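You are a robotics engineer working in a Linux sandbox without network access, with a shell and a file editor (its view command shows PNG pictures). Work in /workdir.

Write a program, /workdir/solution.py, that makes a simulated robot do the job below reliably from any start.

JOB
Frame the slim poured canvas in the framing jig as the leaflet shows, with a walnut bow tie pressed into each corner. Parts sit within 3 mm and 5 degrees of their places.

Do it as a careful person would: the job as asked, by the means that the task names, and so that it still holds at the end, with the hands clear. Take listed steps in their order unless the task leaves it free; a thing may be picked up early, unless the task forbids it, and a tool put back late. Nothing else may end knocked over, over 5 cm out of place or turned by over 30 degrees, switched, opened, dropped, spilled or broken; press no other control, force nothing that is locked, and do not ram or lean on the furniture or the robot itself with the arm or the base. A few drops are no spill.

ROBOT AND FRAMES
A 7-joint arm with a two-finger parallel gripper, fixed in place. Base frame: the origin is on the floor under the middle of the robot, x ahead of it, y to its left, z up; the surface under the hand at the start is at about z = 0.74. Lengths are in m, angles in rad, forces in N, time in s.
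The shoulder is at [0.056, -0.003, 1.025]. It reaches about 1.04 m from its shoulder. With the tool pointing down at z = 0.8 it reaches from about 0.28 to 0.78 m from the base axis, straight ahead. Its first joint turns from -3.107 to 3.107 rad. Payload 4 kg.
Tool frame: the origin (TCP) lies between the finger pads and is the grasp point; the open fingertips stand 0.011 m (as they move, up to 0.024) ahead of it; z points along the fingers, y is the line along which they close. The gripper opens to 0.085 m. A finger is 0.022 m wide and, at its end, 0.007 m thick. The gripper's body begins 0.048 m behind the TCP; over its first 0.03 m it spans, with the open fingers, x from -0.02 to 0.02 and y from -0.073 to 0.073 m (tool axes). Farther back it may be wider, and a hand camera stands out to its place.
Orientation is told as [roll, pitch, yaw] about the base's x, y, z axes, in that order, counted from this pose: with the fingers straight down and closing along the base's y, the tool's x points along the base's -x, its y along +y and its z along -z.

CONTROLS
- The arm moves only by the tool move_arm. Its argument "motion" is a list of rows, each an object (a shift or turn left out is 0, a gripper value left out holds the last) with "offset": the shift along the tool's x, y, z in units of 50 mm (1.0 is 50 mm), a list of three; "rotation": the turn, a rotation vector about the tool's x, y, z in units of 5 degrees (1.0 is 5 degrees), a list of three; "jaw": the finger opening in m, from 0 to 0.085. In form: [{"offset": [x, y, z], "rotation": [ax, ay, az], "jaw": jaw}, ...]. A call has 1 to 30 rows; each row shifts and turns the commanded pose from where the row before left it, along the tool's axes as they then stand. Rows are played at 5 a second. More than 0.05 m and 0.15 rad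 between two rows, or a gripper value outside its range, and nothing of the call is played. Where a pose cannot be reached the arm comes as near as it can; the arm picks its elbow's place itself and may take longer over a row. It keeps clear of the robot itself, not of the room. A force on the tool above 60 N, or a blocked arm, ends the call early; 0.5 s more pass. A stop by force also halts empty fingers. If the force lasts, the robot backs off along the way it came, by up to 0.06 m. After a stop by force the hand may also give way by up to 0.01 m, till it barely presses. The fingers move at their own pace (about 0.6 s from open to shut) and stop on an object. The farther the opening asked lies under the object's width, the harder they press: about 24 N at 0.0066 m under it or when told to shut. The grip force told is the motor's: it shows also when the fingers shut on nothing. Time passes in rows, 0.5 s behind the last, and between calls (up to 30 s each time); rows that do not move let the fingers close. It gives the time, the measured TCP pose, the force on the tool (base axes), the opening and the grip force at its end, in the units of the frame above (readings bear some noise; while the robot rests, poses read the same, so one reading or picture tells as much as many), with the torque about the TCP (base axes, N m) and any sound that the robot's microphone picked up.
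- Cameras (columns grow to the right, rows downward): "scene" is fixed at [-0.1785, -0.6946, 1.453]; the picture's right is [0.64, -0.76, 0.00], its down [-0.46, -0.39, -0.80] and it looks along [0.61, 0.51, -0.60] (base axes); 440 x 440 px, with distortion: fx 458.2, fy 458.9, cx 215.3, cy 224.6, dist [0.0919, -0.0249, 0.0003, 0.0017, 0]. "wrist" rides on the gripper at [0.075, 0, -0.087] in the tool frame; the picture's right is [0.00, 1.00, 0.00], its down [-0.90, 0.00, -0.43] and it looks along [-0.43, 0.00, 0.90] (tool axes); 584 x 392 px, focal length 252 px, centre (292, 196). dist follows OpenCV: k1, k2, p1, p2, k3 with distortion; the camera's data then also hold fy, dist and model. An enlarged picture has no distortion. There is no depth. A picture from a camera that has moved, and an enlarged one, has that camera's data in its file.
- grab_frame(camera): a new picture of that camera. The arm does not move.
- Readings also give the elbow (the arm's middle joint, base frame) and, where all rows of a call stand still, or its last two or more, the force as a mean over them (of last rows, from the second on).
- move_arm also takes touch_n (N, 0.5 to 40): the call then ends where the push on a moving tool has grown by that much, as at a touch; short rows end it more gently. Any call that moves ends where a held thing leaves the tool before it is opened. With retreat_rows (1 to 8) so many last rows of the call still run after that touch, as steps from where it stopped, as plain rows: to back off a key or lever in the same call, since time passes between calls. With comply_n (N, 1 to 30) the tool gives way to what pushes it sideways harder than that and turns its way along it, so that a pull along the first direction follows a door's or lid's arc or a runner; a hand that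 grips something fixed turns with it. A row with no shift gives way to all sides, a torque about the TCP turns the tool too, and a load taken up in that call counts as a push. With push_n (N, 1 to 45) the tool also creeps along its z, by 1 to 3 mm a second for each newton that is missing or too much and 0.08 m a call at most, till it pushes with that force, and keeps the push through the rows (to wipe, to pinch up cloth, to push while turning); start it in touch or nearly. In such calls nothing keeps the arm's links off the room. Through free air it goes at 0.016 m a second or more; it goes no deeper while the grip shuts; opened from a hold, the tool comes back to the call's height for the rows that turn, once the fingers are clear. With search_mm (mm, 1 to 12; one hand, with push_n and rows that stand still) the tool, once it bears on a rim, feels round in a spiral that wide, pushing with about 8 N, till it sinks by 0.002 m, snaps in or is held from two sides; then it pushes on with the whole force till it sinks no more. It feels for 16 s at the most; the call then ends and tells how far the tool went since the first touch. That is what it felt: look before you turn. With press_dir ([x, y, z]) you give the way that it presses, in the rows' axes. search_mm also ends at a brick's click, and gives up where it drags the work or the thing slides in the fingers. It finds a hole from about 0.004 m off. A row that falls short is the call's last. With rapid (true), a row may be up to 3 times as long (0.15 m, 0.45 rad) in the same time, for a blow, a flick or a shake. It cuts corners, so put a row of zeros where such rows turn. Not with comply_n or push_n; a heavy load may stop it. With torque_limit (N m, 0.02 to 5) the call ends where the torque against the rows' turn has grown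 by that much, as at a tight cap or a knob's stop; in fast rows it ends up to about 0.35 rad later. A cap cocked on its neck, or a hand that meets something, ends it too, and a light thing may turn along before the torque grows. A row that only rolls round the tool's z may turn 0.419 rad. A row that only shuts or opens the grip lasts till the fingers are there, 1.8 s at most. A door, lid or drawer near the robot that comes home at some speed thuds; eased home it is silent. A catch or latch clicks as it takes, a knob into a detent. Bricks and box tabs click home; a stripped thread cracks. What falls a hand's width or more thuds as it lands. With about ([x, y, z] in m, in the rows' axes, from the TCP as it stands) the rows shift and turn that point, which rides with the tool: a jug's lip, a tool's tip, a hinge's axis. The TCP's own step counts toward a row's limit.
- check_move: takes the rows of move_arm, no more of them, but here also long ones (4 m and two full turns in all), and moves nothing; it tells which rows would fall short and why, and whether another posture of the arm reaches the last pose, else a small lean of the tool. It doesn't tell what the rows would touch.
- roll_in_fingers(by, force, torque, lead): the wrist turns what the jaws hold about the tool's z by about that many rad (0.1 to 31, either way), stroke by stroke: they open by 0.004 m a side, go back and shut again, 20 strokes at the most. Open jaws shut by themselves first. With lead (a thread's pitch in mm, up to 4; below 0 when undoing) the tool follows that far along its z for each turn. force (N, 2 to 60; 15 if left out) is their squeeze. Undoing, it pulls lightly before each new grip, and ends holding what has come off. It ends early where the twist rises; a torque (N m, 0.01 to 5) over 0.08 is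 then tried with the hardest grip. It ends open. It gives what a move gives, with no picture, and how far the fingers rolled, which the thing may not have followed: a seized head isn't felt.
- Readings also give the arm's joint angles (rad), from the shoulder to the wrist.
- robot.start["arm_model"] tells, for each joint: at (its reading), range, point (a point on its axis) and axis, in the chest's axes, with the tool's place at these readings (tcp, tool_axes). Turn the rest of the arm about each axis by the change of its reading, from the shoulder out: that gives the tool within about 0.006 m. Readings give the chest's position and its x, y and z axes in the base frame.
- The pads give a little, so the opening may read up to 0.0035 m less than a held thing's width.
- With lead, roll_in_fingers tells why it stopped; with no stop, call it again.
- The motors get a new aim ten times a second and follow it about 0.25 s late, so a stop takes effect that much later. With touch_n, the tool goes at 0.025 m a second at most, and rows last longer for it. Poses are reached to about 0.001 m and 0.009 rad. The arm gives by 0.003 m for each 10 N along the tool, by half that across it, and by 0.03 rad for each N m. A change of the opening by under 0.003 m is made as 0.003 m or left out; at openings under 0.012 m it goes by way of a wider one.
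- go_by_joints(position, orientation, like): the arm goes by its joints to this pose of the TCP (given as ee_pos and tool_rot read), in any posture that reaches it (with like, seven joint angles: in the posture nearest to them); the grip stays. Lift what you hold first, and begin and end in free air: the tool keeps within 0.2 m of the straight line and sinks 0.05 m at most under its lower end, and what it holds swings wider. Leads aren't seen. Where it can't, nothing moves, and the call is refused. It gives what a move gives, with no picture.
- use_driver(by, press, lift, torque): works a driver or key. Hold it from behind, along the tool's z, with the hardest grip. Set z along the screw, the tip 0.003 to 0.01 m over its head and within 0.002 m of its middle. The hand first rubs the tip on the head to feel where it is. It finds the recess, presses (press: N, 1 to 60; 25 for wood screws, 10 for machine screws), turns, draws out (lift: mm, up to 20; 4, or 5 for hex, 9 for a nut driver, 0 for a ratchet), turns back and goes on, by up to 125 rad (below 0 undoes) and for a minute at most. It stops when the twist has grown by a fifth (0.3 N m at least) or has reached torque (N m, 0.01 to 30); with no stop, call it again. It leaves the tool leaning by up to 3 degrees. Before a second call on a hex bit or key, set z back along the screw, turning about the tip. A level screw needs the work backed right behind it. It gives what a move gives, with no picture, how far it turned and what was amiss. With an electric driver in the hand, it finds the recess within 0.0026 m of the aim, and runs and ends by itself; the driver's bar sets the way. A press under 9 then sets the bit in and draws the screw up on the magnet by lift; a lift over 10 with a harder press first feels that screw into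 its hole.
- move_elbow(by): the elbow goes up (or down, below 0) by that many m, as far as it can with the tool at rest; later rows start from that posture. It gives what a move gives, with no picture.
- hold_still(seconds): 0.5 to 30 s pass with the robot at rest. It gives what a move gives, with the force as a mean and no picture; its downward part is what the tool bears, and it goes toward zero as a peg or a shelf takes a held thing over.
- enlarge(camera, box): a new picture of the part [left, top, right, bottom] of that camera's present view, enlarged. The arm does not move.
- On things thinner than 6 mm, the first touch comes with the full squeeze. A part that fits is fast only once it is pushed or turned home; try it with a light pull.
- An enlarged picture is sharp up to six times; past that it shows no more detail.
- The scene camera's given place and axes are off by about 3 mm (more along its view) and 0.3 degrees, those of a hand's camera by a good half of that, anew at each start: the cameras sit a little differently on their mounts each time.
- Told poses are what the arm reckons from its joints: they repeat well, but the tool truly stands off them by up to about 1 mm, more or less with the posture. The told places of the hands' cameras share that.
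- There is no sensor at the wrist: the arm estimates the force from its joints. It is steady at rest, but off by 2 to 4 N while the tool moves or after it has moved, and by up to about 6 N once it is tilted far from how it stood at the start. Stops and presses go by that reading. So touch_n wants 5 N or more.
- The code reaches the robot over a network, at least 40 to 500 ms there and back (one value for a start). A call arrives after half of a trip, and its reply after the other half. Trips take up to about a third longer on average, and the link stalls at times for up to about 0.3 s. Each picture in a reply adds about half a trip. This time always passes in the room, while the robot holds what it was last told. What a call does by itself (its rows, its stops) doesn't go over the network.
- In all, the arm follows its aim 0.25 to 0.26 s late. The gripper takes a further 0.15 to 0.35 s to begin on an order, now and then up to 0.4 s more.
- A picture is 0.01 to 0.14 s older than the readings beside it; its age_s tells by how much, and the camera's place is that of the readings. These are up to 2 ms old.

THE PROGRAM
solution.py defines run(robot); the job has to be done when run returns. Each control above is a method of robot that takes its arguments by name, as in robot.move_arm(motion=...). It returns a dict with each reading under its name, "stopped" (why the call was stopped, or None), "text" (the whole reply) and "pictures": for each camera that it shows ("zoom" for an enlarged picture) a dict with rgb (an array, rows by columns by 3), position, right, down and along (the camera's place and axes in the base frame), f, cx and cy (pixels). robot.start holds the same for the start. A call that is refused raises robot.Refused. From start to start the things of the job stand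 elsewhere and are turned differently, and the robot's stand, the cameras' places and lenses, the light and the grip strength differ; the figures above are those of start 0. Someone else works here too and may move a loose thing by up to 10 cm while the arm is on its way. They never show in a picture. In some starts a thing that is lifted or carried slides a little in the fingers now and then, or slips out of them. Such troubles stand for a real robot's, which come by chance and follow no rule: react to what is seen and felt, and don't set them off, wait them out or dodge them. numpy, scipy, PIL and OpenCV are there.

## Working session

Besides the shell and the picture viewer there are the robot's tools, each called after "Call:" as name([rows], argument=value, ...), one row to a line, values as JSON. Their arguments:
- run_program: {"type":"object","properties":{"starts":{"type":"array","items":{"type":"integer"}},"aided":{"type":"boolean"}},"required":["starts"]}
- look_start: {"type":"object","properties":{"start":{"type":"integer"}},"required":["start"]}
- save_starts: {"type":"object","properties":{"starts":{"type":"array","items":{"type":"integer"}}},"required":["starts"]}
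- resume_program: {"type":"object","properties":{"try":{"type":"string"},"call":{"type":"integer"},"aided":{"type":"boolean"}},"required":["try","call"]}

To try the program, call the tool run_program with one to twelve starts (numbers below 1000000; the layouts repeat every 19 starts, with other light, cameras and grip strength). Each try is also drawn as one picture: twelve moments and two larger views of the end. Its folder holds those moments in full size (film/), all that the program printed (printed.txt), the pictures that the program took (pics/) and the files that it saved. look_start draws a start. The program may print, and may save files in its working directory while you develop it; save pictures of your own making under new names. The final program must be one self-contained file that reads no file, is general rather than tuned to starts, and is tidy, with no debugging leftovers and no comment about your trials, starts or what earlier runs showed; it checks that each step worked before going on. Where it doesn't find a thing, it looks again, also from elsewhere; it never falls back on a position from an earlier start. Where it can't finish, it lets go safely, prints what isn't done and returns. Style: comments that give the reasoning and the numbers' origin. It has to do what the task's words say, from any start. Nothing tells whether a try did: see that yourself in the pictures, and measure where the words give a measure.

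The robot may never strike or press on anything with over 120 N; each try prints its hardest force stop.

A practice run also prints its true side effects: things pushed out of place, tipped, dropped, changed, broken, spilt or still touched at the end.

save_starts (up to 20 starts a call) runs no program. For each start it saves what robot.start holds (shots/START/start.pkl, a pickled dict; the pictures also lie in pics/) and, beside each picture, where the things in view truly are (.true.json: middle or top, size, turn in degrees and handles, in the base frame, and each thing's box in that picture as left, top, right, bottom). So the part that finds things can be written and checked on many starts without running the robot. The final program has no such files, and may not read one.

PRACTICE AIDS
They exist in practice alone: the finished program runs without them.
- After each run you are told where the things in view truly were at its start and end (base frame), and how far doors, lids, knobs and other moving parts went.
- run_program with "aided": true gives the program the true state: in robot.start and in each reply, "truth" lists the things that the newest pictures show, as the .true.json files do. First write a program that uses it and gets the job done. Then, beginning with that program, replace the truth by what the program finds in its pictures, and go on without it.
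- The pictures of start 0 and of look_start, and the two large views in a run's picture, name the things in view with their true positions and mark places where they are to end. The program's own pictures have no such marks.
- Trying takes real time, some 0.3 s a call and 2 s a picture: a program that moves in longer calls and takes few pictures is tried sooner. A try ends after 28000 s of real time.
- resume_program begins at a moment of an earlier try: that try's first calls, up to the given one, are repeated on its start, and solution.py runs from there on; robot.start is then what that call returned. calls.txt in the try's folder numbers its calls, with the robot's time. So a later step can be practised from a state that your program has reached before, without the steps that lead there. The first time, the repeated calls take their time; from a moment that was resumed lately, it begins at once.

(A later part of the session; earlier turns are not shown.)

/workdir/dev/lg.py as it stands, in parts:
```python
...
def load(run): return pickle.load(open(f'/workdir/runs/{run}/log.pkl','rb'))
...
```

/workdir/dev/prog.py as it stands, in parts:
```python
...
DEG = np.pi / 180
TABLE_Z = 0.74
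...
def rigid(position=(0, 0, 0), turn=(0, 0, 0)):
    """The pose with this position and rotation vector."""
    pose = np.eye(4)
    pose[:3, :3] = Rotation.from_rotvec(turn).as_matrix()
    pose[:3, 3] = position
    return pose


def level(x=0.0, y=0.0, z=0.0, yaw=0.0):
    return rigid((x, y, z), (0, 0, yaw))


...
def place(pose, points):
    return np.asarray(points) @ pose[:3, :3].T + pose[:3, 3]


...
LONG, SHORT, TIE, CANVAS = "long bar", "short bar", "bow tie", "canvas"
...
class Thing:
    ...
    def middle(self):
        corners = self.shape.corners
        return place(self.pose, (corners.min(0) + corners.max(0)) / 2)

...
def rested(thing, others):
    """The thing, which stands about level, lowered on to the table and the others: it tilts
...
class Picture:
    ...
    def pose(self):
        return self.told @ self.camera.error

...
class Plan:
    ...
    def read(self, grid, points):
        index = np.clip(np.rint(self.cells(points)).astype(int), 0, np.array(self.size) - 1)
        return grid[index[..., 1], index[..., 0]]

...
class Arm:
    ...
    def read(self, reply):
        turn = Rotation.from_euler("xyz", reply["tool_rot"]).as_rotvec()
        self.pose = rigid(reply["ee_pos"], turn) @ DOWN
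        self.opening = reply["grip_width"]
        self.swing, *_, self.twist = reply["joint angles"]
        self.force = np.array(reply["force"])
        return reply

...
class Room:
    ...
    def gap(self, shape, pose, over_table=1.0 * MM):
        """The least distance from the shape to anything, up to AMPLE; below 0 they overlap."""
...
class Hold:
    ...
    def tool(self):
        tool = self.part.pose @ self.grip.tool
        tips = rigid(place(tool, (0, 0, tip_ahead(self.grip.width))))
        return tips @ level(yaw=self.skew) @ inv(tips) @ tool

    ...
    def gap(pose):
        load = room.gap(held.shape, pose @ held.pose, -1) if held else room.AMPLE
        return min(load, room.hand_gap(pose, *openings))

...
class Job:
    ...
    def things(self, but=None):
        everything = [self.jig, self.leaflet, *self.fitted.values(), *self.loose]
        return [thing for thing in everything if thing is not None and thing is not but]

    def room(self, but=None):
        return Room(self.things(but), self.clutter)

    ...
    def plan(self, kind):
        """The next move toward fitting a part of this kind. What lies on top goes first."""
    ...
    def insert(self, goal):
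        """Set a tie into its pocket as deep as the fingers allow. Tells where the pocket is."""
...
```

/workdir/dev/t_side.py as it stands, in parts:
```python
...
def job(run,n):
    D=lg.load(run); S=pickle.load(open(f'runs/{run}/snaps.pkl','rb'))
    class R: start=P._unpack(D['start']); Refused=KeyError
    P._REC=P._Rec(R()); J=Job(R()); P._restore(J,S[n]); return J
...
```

```bash
cd /workdir && ls runs/031_start201 && grep -v "held\|look \|in jig\|settled" runs/031_start201/notes.txt | cut -c1-170
```

```text
calls.txt
film
film.png
log.pkl
notes.txt
pics
printed.txt
snaps.pkl
solution.py
27 calib [1.29 -1.36 1.58 -0.25 -0.92 -1.28] [594.62 -79.35] 89.99
27 survey 19145 c[0.813 0.247] l[0.49  0.167] l[0.659 0.221] s[ 0.725 -0.506] s[ 0.674 -0.257] b[ 0.584 -0.482] b[ 0.507 -0.405] b[ 0.539 -0.266] b[ 0.355 -0.462]
27 MOVE long bar 1 [490.30 166.60 749.00] -> [548.62 -79.34] skew 0.00 lean 0.00 cost 0.00
31 SURPRISE the fingers met something
53 survey 22757 c[0.814 0.248] l[0.526 0.229] l[0.66  0.222] s[ 0.675 -0.256] s[ 0.726 -0.506] b[ 0.508 -0.405] b[ 0.356 -0.461] b[ 0.539 -0.265] b[ 0.585 -0.482]
53 MOVE long bar 1 [526.50 228.56 749.00] -> [548.62 -79.34] skew 0.00 lean 0.00 cost 0.00
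59 grip 32.10 [-0.13 -0.09 0.26 -0.00 0.00 0.06]
67 laid [0.08 0.25 0.12 0.16 -0.02 -0.04] [0.40 0.90 1.10]
72 MOVE long bar 0 [659.92 221.84 749.00] -> [640.62 -79.36] skew 0.00 lean 0.00 cost 0.00
78 grip 32.10 [-0.83 -0.06 -0.14 0.00 -0.11 0.09]
84 laid [-0.54 0.07 0.01 -0.36 0.13 -0.02] [0.60 -0.10 0.60]
92 MOVE short bar 0 [675.06 -256.13 749.00] -> [594.65 19.65] skew 0.00 lean 0.00 cost 2.46
98 grip 32.10 [0.04 -0.49 -0.84 0.00 0.00 0.18]
103 laid [-0.78 -0.07 0.07 0.21 0.46 0.03] [-1.30 0.30 0.10]
111 MOVE short bar None [726.01 -505.55 749.00] -> [612.27 -352.16] skew 8.00 lean 38.00 cost 3.07
119 grip 32.10 [0.20 0.11 -1.04 0.23 -0.18 0.07]
122 down [-0.31 1.13 0.12]
124 MOVE short bar 1 [618.26 -351.80 749.00] -> [594.60 -178.35] skew 0.00 lean 0.00 cost 0.00
130 grip 32.10 [-0.19 -0.03 0.26 0.34 0.00 0.12]
138 laid [0.95 0.39 5.31 -0.15 -0.18 -0.20] [0.20 0.40 -1.70]
143 laid [0.75 0.16 0.81 -0.22 -0.71 -0.06] [-0.60 -0.40 -0.60]
149 MOVE bow tie 2 [508.22 -404.53 747.00] -> [640.60 -178.36] skew 0.00 lean 0.00 cost 0.00
151  halves 0.71 [0.06 -0.38] 0.75 [-0.19 -0.21]
153  halves 0.68 [0.65 -0.44] 0.72 [0.52 0.99]
155  halves 0.68 [2.09 -0.64] 0.68 [-0.01 0.20]
157  halves 0.70 [-0.82 -2.00] 0.81 [-1.50 0.42]
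157 shift ('short bar', 1) [1.66 1.54 -0.00]
163 grip 32.10 [0.17 0.70 -0.34 0.00 -0.29 0.04]
169  halves 0.77 [-0.52 -0.60] 0.70 [-0.69 -0.35]
171  halves 0.69 [0.86 -0.44] 0.68 [0.74 1.23]
173  halves 0.68 [0.63 -0.68] 0.68 [-0.00 0.12]
175  halves 0.70 [-0.39 -0.42] 0.71 [-1.23 0.70]
175 shift ('short bar', 0) [-0.66 0.40 0.00]
181 grip 32.10 [-0.53 -0.19 0.76 0.00 0.17 -0.06]
186  halves 0.70 [0.07 -0.42] 0.71 [-0.42 -0.08]
188  halves 0.69 [0.55 -0.38] 0.72 [0.45 1.08]
190  halves 0.68 [0.52 -0.60] 0.68 [-0.06 0.32]
192  halves 0.70 [-0.56 -0.59] 0.73 [-1.34 0.47]
192 shift ('long bar', 1) [0.45 -1.13 0.00]
198 grip 32.10 [0.19 -0.07 -0.04 -0.52 0.12 -0.14]
203  halves 0.68 [-0.27 -0.68] 0.70 [-0.47 -0.06]
205  halves 0.72 [0.80 -0.62] 0.71 [0.27 0.80]
207  halves 0.70 [0.89 -0.49] 0.70 [0.28 0.20]
209  halves 0.68 [-0.34 -0.60] 0.68 [-0.97 0.34]
209 shift ('short bar', 0) [-0.84 0.02 -0.00]
215 grip 32.10 [0.92 -0.19 -0.84 0.00 0.23 -0.07]
224 grip 20.10 [-0.51 -0.25 -1.76 0.23 0.00 0.24]
227  halves 0.68 [0.64 -0.64] 0.68 [0.18 0.82]
229   peck 0.20 [0.19 -0.15] 0.01 [-0.40 0.80 -0.60]
235   peck 0.90 [0.26 0.23] -0.19 [-3.10 1.30 7.10]
241   peck -0.50 [-0.73 -0.45] -0.20 [-1.10 0.70 -2.50]
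244  halves 0.68 [0.66 -0.65] 0.68 [0.15 0.87]
247   peck 0.20 [0.15 -0.01] -0.78 [-3.80 2.20 8.20]
251   peck 1.60 [-0.20 1.54] -0.78 [-1.20 0.90 0.00]
255   peck -1.20 [-0.42 -1.64] -0.58 [-2.30 0.40 0.50]
258  halves 0.77 [0.52 -0.60] 0.68 [0.02 0.92]
260   peck 0.50 [-0.36 0.23] -0.62 [0.00 0.10 0.00]
266   peck -0.20 [0.12 -0.23] -0.62 [-0.70 -0.20 0.70]
272   peck 2.20 [0.41 1.61] -0.72 [-3.30 0.90 8.70]
275  halves 0.68 [0.67 -0.55] 0.68 [0.10 1.03]
280   peck 0.20 [0.90 -0.15] -0.80 [-2.50 -1.00 -1.30]
283   peck -1.80 [0.20 -1.99] -0.90 [-1.90 1.40 1.00]
286   peck 1.20 [-0.09 0.84] -0.90 [-1.90 0.00 0.60]
287 SURPRISE a bow tie does not go into its pocket
290 down [-0.63 0.70 -0.89]
312 survey 18279 c[0.814 0.248] b[ 0.622 -0.262] b[ 0.539 -0.265] b[ 0.357 -0.461] b[ 0.585 -0.482]
318 MOVE bow tie 2 [621.92 -261.73 747.00] -> [640.60 -178.36] skew 0.00 lean 0.00 cost 0.00
320  halves 0.68 [0.10 -0.17] 0.68 [-1.22 0.05]
322  halves 0.71 [-0.21 0.19] 0.71 [-0.37 0.61]
324  halves 0.77 [0.40 -0.59] 0.70 [-0.09 0.93]
326  halves 0.74 [-0.23 -0.47] 0.69 [-0.67 0.15]
326 shift ('short bar', 1) [0.77 0.01 -0.00]
333 grip 32.10 [-0.65 -0.13 0.26 0.23 -0.00 -0.05]
339  halves 0.74 [0.17 -0.19] 0.74 [-1.18 -0.20]
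341  halves 0.68 [0.33 0.23] 0.68 [0.20 0.87]
343  halves 0.69 [0.23 -0.39] 0.68 [-0.14 1.05]
345  halves 0.70 [-0.15 -0.14] 0.70 [-0.67 0.51]
345 shift ('long bar', 0) [-1.12 0.86 0.00]
351 grip 32.10 [-0.38 -0.51 0.46 0.40 -0.11 0.07]
356  halves 0.68 [0.22 -0.10] 0.68 [-0.22 0.65]
358  halves 0.69 [0.26 -0.15] 0.70 [0.13 0.69]
360  halves 0.70 [1.99 -0.88] 0.70 [0.64 0.24]
362  halves 0.68 [-0.39 -1.89] 0.69 [-0.65 0.21]
362 shift ('long bar', 1) [-0.31 -1.08 -0.00]
368 grip 32.10 [-0.28 0.34 -0.44 -0.11 -0.11 0.14]
373  halves 0.68 [-0.34 -0.48] 0.68 [-0.52 0.60]
375  halves 0.74 [0.56 -0.57] 0.70 [-0.26 0.34]
377  halves 0.70 [1.69 -0.23] 0.71 [0.64 0.15]
379  halves 0.72 [0.05 -1.41] 0.68 [-0.43 0.06]
379 shift ('short bar', 1) [0.86 0.93 -0.00]
386 grip 32.10 [0.44 -0.13 0.46 -0.23 0.11 -0.04]
396 grip 20.10 [-0.02 0.43 0.04 -0.23 0.06 -0.09]
399  halves 0.75 [0.78 0.70] 0.68 [0.63 0.24]
404   peck 0.20 [0.87 0.05] -0.35 [-1.40 0.50 -0.80]
407   peck 0.90 [0.30 0.61] -0.25 [-2.40 0.60 -1.00]
413   peck -0.50 [-0.05 -0.23] -6.95 [0.50 -0.60 -0.20]
417   press 25 -1.12 [-7.20 2.80 17.80]
420 MOVE bow tie 0 [539.15 -264.77 747.00] -> [640.65 19.64] skew 0.00 lean 0.00 cost 0.00
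422  halves 0.70 [-0.10 -0.40] 0.70 [-0.79 0.26]
424  halves 0.68 [0.52 -0.26] 0.68 [-0.17 0.69]
426  halves 0.71 [0.54 -0.87] 0.70 [-0.73 -0.07]
432 grip 20.10 [-0.64 -0.30 0.14 -0.00 -0.11 -0.15]
435  halves 0.68 [-0.25 -0.28] 0.70 [-0.92 0.35]
437   peck 0.20 [-0.17 -0.21] -0.34 [-4.00 -0.30 8.10]
442   peck 0.90 [-0.24 0.57] -0.24 [-2.10 0.90 -0.40]
447   peck -0.50 [-0.31 -0.35] -6.84 [-0.40 0.30 -1.00]
451   press 25 -0.62 [-6.40 -0.60 18.80]
454 MOVE bow tie 1 [356.59 -461.27 747.00] -> [548.65 19.66] skew 0.00 lean 0.00 cost 0.00
456  halves 0.73 [0.40 -0.30] 0.70 [-0.12 0.12]
458  halves 0.68 [0.57 -0.64] 0.68 [-0.49 -0.03]
464 grip 20.10 [-0.64 -0.48 0.54 0.17 -0.29 0.27]
467  halves 0.71 [0.30 0.18] 0.73 [-0.23 0.62]
470   peck 0.20 [-0.17 -0.08] -0.02 [-2.40 -0.50 -0.20]
476   peck 0.90 [0.67 0.69] -0.22 [-2.70 1.50 -1.20]
480   peck -0.50 [0.32 -0.94] -0.92 [-1.40 2.70 -3.30]
483  halves 0.68 [-0.20 0.38] 0.68 [-0.36 0.39]
486   peck 0.20 [-0.06 -0.48] -5.91 [-0.80 1.10 -1.30]
490   press 25 -0.82 [-7.60 0.50 19.50]
493 MOVE bow tie 3 [585.48 -482.42 747.00] -> [548.60 -178.34] skew 0.00 lean 0.00 cost 0.00
495  halves 0.71 [0.37 -0.78] 0.71 [-0.63 -0.12]
501 grip 20.10 [-1.30 -0.22 0.74 -0.17 -0.12 0.27]
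504  halves 0.72 [0.33 0.06] 0.72 [-0.64 0.70]
507   peck 0.20 [0.32 0.28] 0.27 [-1.80 1.20 -0.10]
513   peck 0.90 [-0.04 0.77] 0.17 [-1.40 0.70 -0.10]
518   peck -0.50 [-0.04 -0.92] -6.53 [-0.20 1.20 0.40]
522   press 25 -0.72 [-8.40 2.90 19.20]
525 MOVE canvas None [814.04 248.23 750.00] -> [682.32 204.30] skew 0.00 lean 15.00 cost 0.75
531 grip 54.00 [-0.99 -1.02 -0.23 0.20 -0.10 0.10]
534 down [-1.46 -0.30 -0.01]
536 MOVE canvas 0 [682.32 204.30 750.00] -> [594.62 -79.35] skew 0.00 lean 0.00 cost 0.00
542 grip 54.00 [1.16 -0.45 -0.42 -0.11 -0.00 0.05]
548 laid [-0.69 -0.51 -1.04 0.12 0.49 -0.27] [-1.00 0.10 -1.90]
```

```bash
cd /workdir; cat dev/t_peck.py
```

```text
import sys,time,re,glob; sys.path.insert(0,'dev')
import rp,lg,g,numpy as np,pickle,cv2
P=rp.module(); globals().update({k:v for k,v in vars(P).items() if not k.startswith('_')})
P.note=lambda *a:0
grip=[x for x in GRIPS[TIE] if x.fine][0]
rows=[]
for run in [d.split('/')[-1] for a in sys.argv[1:] for d in glob.glob(f'runs/{a}_*')]:
  N=open(f'runs/{run}/notes.txt').read().split('\n'); L=lg.load(run)['log']
  def pose(n):
      r=L[n-1][2]; return rigid(r['ee_pos'],Rotation.from_euler('xyz',r['tool_rot']).as_rotvec())@DOWN
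  for i,l in enumerate(N):
    if ' grip ' in l: gz=float(l.split('[')[1].split()[2])
    if ' held ' in l and 'halves' in N[i+1]:
        n=int(l.split()[0]); p,s=rp.pic(P,run,n)
        t=Thing(TIE,p.tool@level(z=-gz*MM)@inv(grip.tool)); jig=Thing(*s['jig'])
        goal=min((jig.pose@q for q in PLACES[TIE]),key=lambda q:norm(q[:2,3]-t.pose[:2,3]))
        out=[]
        for dz in (.05,.5,2):
            F=max([locate(e,p,spread(3,.7,dz,.3,4,.7),axes=p.tool) for e in t.ways_up()],key=lambda f:f.support); H=Thing(TIE,F.pose)
            if F.pose[2,2]<0: out=None; break
            h=pocket_halves(goal,p,[H]); out.append((inv(p.tool)@F.pose,h.mean(0),F.support))
        if not out: continue
        for m in N[i+2:]:
            if 'peck' not in m: break
            k=int(m.split()[0]); hgt=float(m.split('] ')[1].split()[0]); A=pose(k)
            e=[np.r_[-A[:2,0]@((A@hp)[:2,3]-c[:2]),A[:2,1]@((A@hp)[:2,3]-c[:2])]*1e3 for hp,c,_ in out]
            zs=[((A@hp)[2,3]-goal[2,3]-RIM)*1e3 for hp,_,_ in out]
            rows.append((hgt,*[x[0] for x in e],e[0][1],*zs,run,k))
for name,f in (('in',lambda r:r[0]<-3.5),('out',lambda r:r[0]>=-3.5)):
    print(name)
    for r in sorted(filter(f,rows),key=lambda r:r[1]): print('%5.1f | x %5.2f %5.2f %5.2f | y %5.2f | z %5.1f %5.1f %5.1f %s %d'%r)
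```

```bash
cd /workdir && cat > dev/t_peck2.py <<'E'
import sys,re,glob,numpy as np
rows=[]; per=[]
num=lambda s:[float(x) for x in re.findall(r'-?\d+\.\d+',s)]
for run in sorted(d for a in sys.argv[1:] for d in glob.glob(f'runs/{a}_*')):
    N=open(f'{run}/notes.txt').read().split('\n'); k=0; out=[]; shifts=0
    for l in N:
        if 'halves' in l: h=num(l); mis=h[5]-h[2]; gap=h[1]-h[4]
        if ' shift ' in l: shifts+=1
        if 'peck' in l:
            p=num(l); k+=1; rows.append((p[0],p[1],p[2],p[3],mis,gap,k))
            if p[3]<-3.5: out.append(k); k=0
    print(run,out,'shifts',shifts)
R=np.array(rows); ok=R[:,3]<-3.5
print(len(R),ok.sum())
print('by y offset'); 
for a in np.arange(-2,2.2,.3):
    m=(R[:,2]>=a)&(R[:,2]<a+.3); print('%.1f %d/%d'%(a,ok[m].sum(),m.sum()))
print('by |x|')
for a in np.arange(0,1.2,.2):
    m=(abs(R[:,1])>=a)&(abs(R[:,1])<a+.2); print('%.1f %d/%d'%(a,ok[m].sum(),m.sum()))
print('by mis')
for a in np.arange(-1.8,2,.3):
    m=(R[:,4]>=a)&(R[:,4]<a+.3); print('%.1f %d/%d'%(a,ok[m].sum(),m.sum()))
print('first',ok[R[:,6]==1].mean())
E
python dev/t_peck2.py 030 031
```

```text
runs/030_start121 [15, 6, 4, 1] shifts 2
runs/030_start128 [2, 1, 1, 1] shifts 0
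runs/030_start134 [2, 2, 1, 1] shifts 0
runs/030_start151 [4, 1, 1, 1] shifts 1
runs/030_start160 [1, 2, 1, 2] shifts 1
runs/030_start174 [1, 1, 1, 3] shifts 0
runs/030_start175 [1, 2, 1, 2] shifts 0
runs/030_start178 [1, 1, 1, 1] shifts 0
runs/030_start19 [1, 1, 1, 1] shifts 0
runs/030_start22 [3, 1, 1, 1] shifts 0
runs/030_start26 [1, 1, 1, 11] shifts 2
runs/030_start41 [1, 2, 1, 2] shifts 0
runs/031_start128 [1, 1, 1, 1] shifts 0
runs/031_start134 [2, 5, 1, 1] shifts 2
runs/031_start200 [1, 2, 1, 1] shifts 0
runs/031_start201 [15, 3, 4, 3] shifts 8
runs/031_start202 [1, 1, 1, 1] shifts 0
runs/031_start203 [1, 1, 3, 3] shifts 0
runs/031_start204 [1, 1, 3, 3] shifts 1
runs/031_start205 [1, 3, 1, 3] shifts 5
runs/031_start206 [4, 1, 1, 3] shifts 0
runs/031_start207 [1, 1, 1, 1] shifts 1
runs/031_start208 [3, 3, 1, 3] shifts 1
runs/031_start209 [1, 1, 1, 1] shifts 0
194 96
by y offset
-2.0 1/3
-1.7 0/1
-1.4 0/2
-1.1 7/11
-0.8 12/17
-0.5 15/28
-0.2 18/38
0.1 20/38
0.4 16/31
0.7 3/11
1.0 3/4
1.3 1/4
1.6 0/4
1.9 0/1
2.2 0/0
by |x|
0.0 52/88
0.2 27/57
0.4 11/26
0.6 4/16
0.8 2/7
1.0 0/0
by mis
-1.8 0/0
-1.5 0/0
-1.2 5/14
-0.9 8/19
-0.6 15/22
-0.3 14/19
0.0 23/39
0.3 14/27
0.6 15/30
0.9 2/6
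1.2 0/9
1.5 0/9
1.8 0/0
first 0.6458333333333334
```

```bash
cd /workdir && python - <<'E'
import glob,re
for run in sorted(glob.glob('runs/03[01]_*')):
    N=open(run+'/notes.txt').read().split('\n')
    jig=[l for l in N if 'calib' in l][0].split('] [')[1].split(']')[0]
    for i,l in enumerate(N):
        if 'slipped' in l:
            m=[x for x in N[:i] if 'MOVE' in x][-1]; g=[x for x in N[:i] if ' grip ' in x][-1]
            nx=[x for x in N[i:] if 'MOVE' in x][0]
            print(run[5:],'jig',jig,'|',m.split('MOVE')[1].split('skew')[0],'| +%d |'%(int(l.split()[0])-int(g.split()[0])),nx.split('MOVE')[1].split('->')[0])
E
```

```text
030_start128 jig 545.07 68.79 |  bow tie 3 [663.92 -257.89 747.00] -> [498.50 -29.95]  | +1 |  bow tie 3 [685.57 -253.47 747.00] 
030_start128 jig 545.07 68.79 |  bow tie 1 [347.92 -251.06 747.00] -> [499.65 168.05]  | +2 |  bow tie 1 [426.94 -120.60 747.00] 
030_start128 jig 545.07 68.79 |  bow tie None [428.80 -120.28 746.00] -> [391.90 -174.55]  | +3 |  bow tie 1 [338.48 -268.66 747.00] 
030_start128 jig 545.07 68.79 |  bow tie None [342.06 -251.31 746.00] -> [372.06 -207.95]  | +2 |  bow tie 1 [376.62 -190.66 747.00] 
030_start128 jig 545.07 68.79 |  bow tie None [373.58 -211.46 746.00] -> [338.61 -251.00]  | +1 |  bow tie 1 [360.93 -225.01 747.00] 
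030_start134 jig 545.02 170.22 |  bow tie 0 [585.41 -186.02 747.00] -> [591.43 269.03]  | +2 |  bow tie 0 [637.18 -41.97 747.00] 
030_start134 jig 545.02 170.22 |  bow tie None [685.63 -215.85 746.00] -> [692.61 -169.79]  | +3 |  bow tie 1 [692.46 -216.49 747.00] 
030_start134 jig 545.02 170.22 |  bow tie None [681.27 -233.49 746.00] -> [691.09 -175.35]  | +3 |  bow tie None [823.40 -564.08 747.00] 
030_start151 jig 593.91 -29.64 |  long bar 1 [447.95 337.08 749.00] -> [547.91 -29.65]  | +2 |  long bar 1 [473.97 300.16 749.00] 
030_start26 jig 543.28 -80.27 |  long bar 1 [580.01 245.37 749.00] -> [497.28 -80.17]  | +1 |  long bar 1 [375.34 163.99 749.00] 
030_start26 jig 543.28 -80.27 |  bow tie 0 [671.66 -77.81 747.00] -> [589.51 18.62]  | +2 |  bow tie 0 [667.59 -59.13 747.00] 
030_start26 jig 543.28 -80.27 |  bow tie 1 [604.59 -396.14 747.00] -> [497.51 18.83]  | +2 |  bow tie None [527.50 -84.16 764.82] 
030_start26 jig 543.28 -80.27 |  canvas 0 [738.09 218.87 750.00] -> [543.28 -80.27]  | +1 |  canvas 0 [740.87 212.70 750.00] 
030_start41 jig 544.80 -179.88 |  canvas 0 [680.19 84.20 750.00] -> [544.80 -179.88]  | +1 |  canvas 0 [679.95 84.57 750.00] 
031_start128 jig 545.06 68.87 |  short bar 0 [457.73 -332.83 749.00] -> [545.55 167.87]  | +1 |  short bar 0 [457.09 -333.69 749.00] 
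031_start134 jig 545.02 170.19 |  bow tie 0 [585.40 -186.03 747.00] -> [591.41 269.00]  | +2 |  bow tie 0 [689.48 -15.87 747.00] 
031_start204 jig 543.98 70.01 |  bow tie 1 [663.18 -254.05 747.00] -> [497.90 168.98]  | +2 |  bow tie None [539.87 113.09 764.00] 
031_start205 jig 645.23 -30.45 |  long bar 1 [584.08 265.30 749.00] -> [599.23 -30.35]  | +1 |  long bar 1 [492.46 55.97 749.00] 
031_start205 jig 645.23 -30.45 |  short bar 1 [628.70 -335.53 749.00] -> [645.02 -129.45]  | +8 |  bow tie 2 [573.46 -252.59 747.00] 
031_start205 jig 645.23 -30.45 |  canvas 0 [712.30 216.58 750.00] -> [645.23 -30.45]  | +2 |  canvas 0 [706.44 141.18 750.00] 
031_start206 jig 545.17 -129.88 |  canvas 0 [680.68 213.07 750.00] -> [545.17 -129.88]  | +1 |  canvas 0 [684.08 203.81 750.00] 
031_start206 jig 545.17 -129.88 |  canvas 0 [684.08 203.81 750.00] -> [545.17 -129.88]  | +1 |  canvas 0 [680.65 210.63 750.00] 
031_start206 jig 545.17 -129.88 |  canvas 0 [680.65 210.63 750.00] -> [545.17 -129.88]  | +2 |  canvas 0 [547.57 -96.23 781.04] 
```

```bash
cd /workdir && cat dev/t_side2.py; sed -n 1,25p dev/t_side.py; cat dev/sub.py; cat dev/rp.py
```

```text
import sys; sys.path.insert(0,'dev')
from t_side import *
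rng=np.random.default_rng(int(sys.argv[1]))
run,n=(('030_start128',342),('030_start134',288),('030_start22',202),('030_start151',250))[int(sys.argv[1])%4]
S=pickle.load(open(f'runs/{run}/snaps.pkl','rb')); n=min((k for k in S if S[k]['tag']=='plan' and any(t[0]==TIE for t in S[k]['loose'])),key=lambda k:abs(k-n))
for trial in range(int(sys.argv[2])):
    J=job(run,n); J.loose=[p for p in J.loose if p.kind!=TIE]
    turn=[(90,0,0),(-90,0,0),(0,90,0),(180,0,0),(0,0,0)][trial%5]
    while True:
        xy=(rng.uniform(.32,.76),rng.uniform(-.55,.35)) if trial%2 else J.jig.middle[:2]+rng.uniform(-1,1,2)*(.11,.17)
        t=Thing(TIE,level(*xy,TABLE_Z,rng.uniform(0,6.28))).turned(np.zeros(3)); t=Thing(TIE,t.pose@rigid(turn=np.array(turn)*DEG)); t=rested(t,J.things())
        if abs(t.pose[2,:3]).max()>.9 and t.middle[2]<.785 and J.room().gap(t.shape,t.pose,-1)>-.001: break
    J.loose.append(t); out=['%s %s'%(turn,(t.middle*1e3).round())]; t0=time.time()
    for step in range(6):
        try: m=J.plan(TIE)
        except Surprise as e: out.append('FAIL '+str(e)); break
        h=m.hold; out.append('[t%d w%.0f lean%.0f sk%.0f c%.1f]'%(h.part.tipped,h.grip.width*1e3,np.arccos(min(1,-h.tool[2,2]))/DEG,h.skew/DEG,h.cost))
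        if m.number is not None: break
        J.loose.remove(h.part); J.loose.append(rested(Thing(h.part.kind,m.goal),J.things()))
    print(*out,'%.1fs'%(time.time()-t0),flush=True)
import sys,time; sys.path.insert(0,'dev')
import rp,lg,g,numpy as np,pickle,cv2
np.set_printoptions(precision=1,suppress=True,linewidth=170)
P=rp.module(); P.note=lambda *a:0; globals().update({k:v for k,v in vars(P).items() if not k.startswith('_')})
def job(run,n):
    D=lg.load(run); S=pickle.load(open(f'runs/{run}/snaps.pkl','rb'))
    class R: start=P._unpack(D['start']); Refused=KeyError
    P._REC=P._Rec(R()); J=Job(R()); P._restore(J,S[n]); return J
if __name__=='__main__':
  for run,n in (('030_start128',282),('030_start128',342),('030_start134',277),('030_start134',288)):
    J=job(run,n); tie=[p for p in J.loose if p.kind==TIE][0]; room=J.room(but=tie)
    t0=time.time(); H=holds(tie,room,False,{0}); print(run,n,tie.middle*1e3,'top',tie.pose[:3,2],len(H),'%.1fs'%(time.time()-t0))
    for h in [h for h in H if releases(h.held,UPRIGHT)][:12]:
        R=releases(h.held,UPRIGHT)
        print('  c%.1f w%.0f lean%.0f'%(h.cost,h.grip.width*1e3,np.arccos(-h.tool[2,2])/DEG),[ '%.0f:%.1f'%(np.arccos(-(r@inv(h.held.pose))[2,2])/DEG,(place(r@inv(h.held.pose),hand_shape(round(h.grip.width*1e3)).corners)[:,2].min()-TABLE_Z)*1e3) for r in R])
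def sub(p,*pairs):
    s=open('/workdir/src/'+p).read()
    for a,b in pairs:
        assert s.count(a)==1,(p,a,s.count(a))
        s=s.replace(a,b)
    open('/workdir/src/'+p,'w').write(s)
"""Offline replay helper: rp.replay(run, upto, hook) runs solution-like code on a log with patched functions."""
import sys,pickle,importlib.util,numpy as np,cv2
sys.path.insert(0,'/workdir/dev'); import g
def module():
    src=open('/workdir/dev/prog.py').read()+'\n\n'+open('/workdir/dev/tail.py').read().replace('#ARGS',"ARGS=['']")
    import types; m=types.ModuleType('sol'); sys.modules['sol']=m; exec(compile(src,'sol','exec'),m.__dict__); sys.modules['prog']=m; return m
def replay(m,run,upto=None):
    old=pickle.load(open(f'/workdir/runs/{run}/log.pkl','rb'))
    m.run(None,old,upto or len(old['log'])); return m._lines
def pic(P,run,n,opening=None):
    """Picture of call n (1-based, absolute) and the snapshot before it."""
    import lg
    D=lg.load(run); S=pickle.load(open(f'/workdir/runs/{run}/snaps.pkl','rb')); base=D['snap'][1] if D.get('snap') else 0
    s=S[max([k for k in S if k<n and S[k]['camera'][2] is not None] or [min(k for k in S if S[k]['camera'][2] is not None)])]
    L=D['log']; p=dict(list(L[n-base-1][2]['pictures'].values())[0]); p['rgb']=cv2.imdecode(p['rgb'],1)
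    if opening is None: opening=[r['grip_width'] for _,_,r in L[:n-base] if r.get('grip_width') is not None][-1]
    return P.Picture(p,P.Camera(*s['camera']),opening),s
```

```bash
cd /workdir && cat > dev/t_side3.py <<'E'
import sys; sys.path.insert(0,'dev')
from t_side import *
rng=np.random.default_rng(int(sys.argv[1])); zone=sys.argv[3]
run,n=(('030_start128',342),('030_start134',288),('030_start22',202),('030_start151',250))[int(sys.argv[1])%4]
S=pickle.load(open(f'runs/{run}/snaps.pkl','rb')); n=min((k for k in S if S[k]['tag']=='plan' and any(t[0]==TIE for t in S[k]['loose'])),key=lambda k:abs(k-n))
for trial in range(int(sys.argv[2])):
    J=job(run,n); J.loose=[p for p in J.loose if p.kind!=TIE]
    turn=[(90,0,0),(-90,0,0),(0,90,0),(180,0,0),(0,0,0)][trial%5]
    while True:
        uv=rng.uniform(-1,1,2)*((.08,.028) if zone=='in' else (.165,.105))
        if zone!='in' and abs(uv[0])<.115 and abs(uv[1])<.062: continue
        xy=place(J.jig.pose,(*uv,0))[:2]
        t=Thing(TIE,level(*xy,TABLE_Z,rng.uniform(0,6.28))); t=Thing(TIE,t.pose@rigid(turn=np.array(turn)*DEG)); t=rested(t,J.things())
        if abs(t.pose[2,:3]).max()>.97 and t.middle[2]<.772 and J.room().gap(t.shape,t.pose,-1)>-.001: break
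    J.loose.append(t); out=['%s %s'%(turn,(place(inv(J.jig.pose),t.middle)*1e3).round())]; t0=time.time()
    try:
        m=J.plan(TIE); h=m.hold; out.append('[t%d w%.0f lean%.0f sk%.0f c%.1f op%.0f]'%(h.part.tipped,h.grip.width*1e3,np.arccos(min(1,-h.tool[2,2]))/DEG,h.skew/DEG,h.cost,h.opening*1e3) if isinstance(m,Move) else 'DRAG %s'%(m.shift*1e3))
    except Surprise as e: out.append('FAIL')
    print(*out,'%.1fs'%(time.time()-t0),flush=True)
E
(OMP_NUM_THREADS=1 python dev/t_side3.py 0 25 in > /tmp/a.txt &  OMP_NUM_THREADS=1 python dev/t_side3.py 3 25 out > /tmp/b.txt; wait); cat /tmp/a.txt /tmp/b.txt
```

```text
(90, 0, 0) [ 15. -15.  12.] [t1 w14 lean10 sk0 c2.8 op28] 5.7s
(-90, 0, 0) [-71.  14.  12.] FAIL 41.6s
(0, 90, 0) [15. 20. 16.] [t1 w12 lean0 sk0 c1.9 op26] 8.3s
(180, 0, 0) [70. 18. 13.] FAIL 22.2s
(0, 0, 0) [-32.  -4.  12.] [t0 w12 lean0 sk0 c1.3 op26] 6.1s
(90, 0, 0) [-56.  15.  12.] [t1 w14 lean47 sk0 c7.2 op18] 8.2s
(-90, 0, 0) [25. -7. 11.] [t1 w14 lean0 sk0 c1.8 op28] 4.6s
(0, 90, 0) [71. 14. 16.] [t1 w14 lean15 sk0 c5.6 op21] 9.5s
(180, 0, 0) [30. -6. 12.] [t2 w12 lean30 sk0 c3.4 op26] 6.6s
(0, 0, 0) [35.  1. 12.] [t0 w20 lean0 sk0 c0.0 op34] 0.0s
(90, 0, 0) [-20.  -2.  11.] [t1 w20 lean15 sk0 c2.7 op34] 7.1s
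(-90, 0, 0) [10. -5. 11.] [t1 w14 lean15 sk0 c2.6 op28] 6.6s
(0, 90, 0) [ 58. -10.  15.] [t1 w12 lean0 sk0 c2.0 op26] 7.7s
(180, 0, 0) [-67.  19.  13.] FAIL 11.0s
(0, 0, 0) [-26. -20.  13.] [t0 w12 lean0 sk0 c2.0 op26] 7.3s
(90, 0, 0) [ 41. -17.  12.] [t1 w14 lean10 sk0 c2.9 op28] 5.8s
(-90, 0, 0) [ -9. -13.  12.] [t1 w14 lean12 sk0 c3.7 op21] 6.0s
(0, 90, 0) [ 7. -8. 15.] [t1 w12 lean30 sk0 c3.3 op26] 8.2s
(180, 0, 0) [-63.   7.  12.] [t2 w20 lean46 sk0 c7.3 op24] 8.1s
(0, 0, 0) [-12.   7.  12.] [t0 w12 lean0 sk0 c1.3 op26] 5.6s
(90, 0, 0) [71.  5. 12.] FAIL 29.6s
(-90, 0, 0) [ 1. -5. 11.] [t1 w20 lean0 sk0 c1.9 op34] 6.0s
(0, 90, 0) [-20.  15.  16.] [t1 w14 lean6 sk0 c0.9 op28] 7.9s
(180, 0, 0) [ 69. -22.  13.] FAIL 10.8s
(0, 0, 0) [52. -1. 12.] [t0 w20 lean0 sk0 c1.6 op27] 0.1s
(90, 0, 0) [-139.  -49.    6.] [t1 w14 lean0 sk0 c1.9 op28] 3.7s
(-90, 0, 0) [ -8. -78.   6.] [t1 w20 lean0 sk0 c1.7 op34] 4.1s
(0, 90, 0) [-128.  -16.   10.] [t1 w14 lean0 sk0 c2.3 op28] 6.4s
(180, 0, 0) [78. 96. -5.] [t2 w20 lean0 sk0 c1.5 op34] 3.8s
(0, 0, 0) [ -68. -105.   -5.] [t0 w12 lean0 sk0 c0.1 op26] 2.8s
(90, 0, 0) [136.  17.   6.] [t1 w20 lean30 sk0 c4.6 op34] 3.5s
(-90, 0, 0) [  88. -105.   -6.] [t1 w20 lean0 sk45 c6.4 op35] 32.9s
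(0, 90, 0) [137. -57.  10.] [t1 w12 lean0 sk0 c0.7 op26] 5.6s
(180, 0, 0) [122. -47.  16.] [t2 w20 lean44 sk0 c6.0 op34] 5.3s
(0, 0, 0) [139. -62.   7.] [t0 w20 lean0 sk0 c1.2 op34] 0.0s
(90, 0, 0) [-104.  102.   -6.] [t1 w14 lean15 sk0 c4.3 op21] 3.9s
(-90, 0, 0) [-130.   -6.    6.] [t1 w20 lean15 sk0 c4.1 op24] 4.5s
(0, 90, 0) [-152.    4.   -2.] [t1 w12 lean30 sk0 c3.3 op26] 5.6s
(180, 0, 0) [139.  13.   7.] [t2 w12 lean30 sk0 c1.8 op26] 3.8s
(0, 0, 0) [103.  67.  16.] [t0 w20 lean0 sk0 c1.9 op34] 3.6s
(90, 0, 0) [-129.  -69.    6.] [t1 w20 lean30 sk0 c5.0 op34] 2.7s
(-90, 0, 0) [17. 97. -6.] [t1 w20 lean0 sk45 c4.0 op48] 29.6s
(0, 90, 0) [132. 101.  -2.] [t1 w14 lean0 sk0 c2.0 op28] 4.8s
(180, 0, 0) [12. 80.  7.] [t2 w12 lean0 sk0 c1.3 op26] 4.5s
(0, 0, 0) [ 29. -68.   7.] [t0 w20 lean0 sk0 c3.2 op24] 4.3s
(90, 0, 0) [137.   8.   6.] [t1 w20 lean38 sk0 c5.6 op27] 2.7s
(-90, 0, 0) [-140.  -23.    6.] [t1 w20 lean0 sk0 c3.2 op24] 3.8s
(0, 90, 0) [121.   7.  10.] [t1 w14 lean30 sk0 c5.3 op28] 7.5s
(180, 0, 0) [-165.  -34.   -5.] [t2 w12 lean30 sk0 c1.6 op26] 3.6s
(0, 0, 0) [54. 79.  7.] [t0 w20 lean0 sk0 c4.5 op27] 5.7s
```

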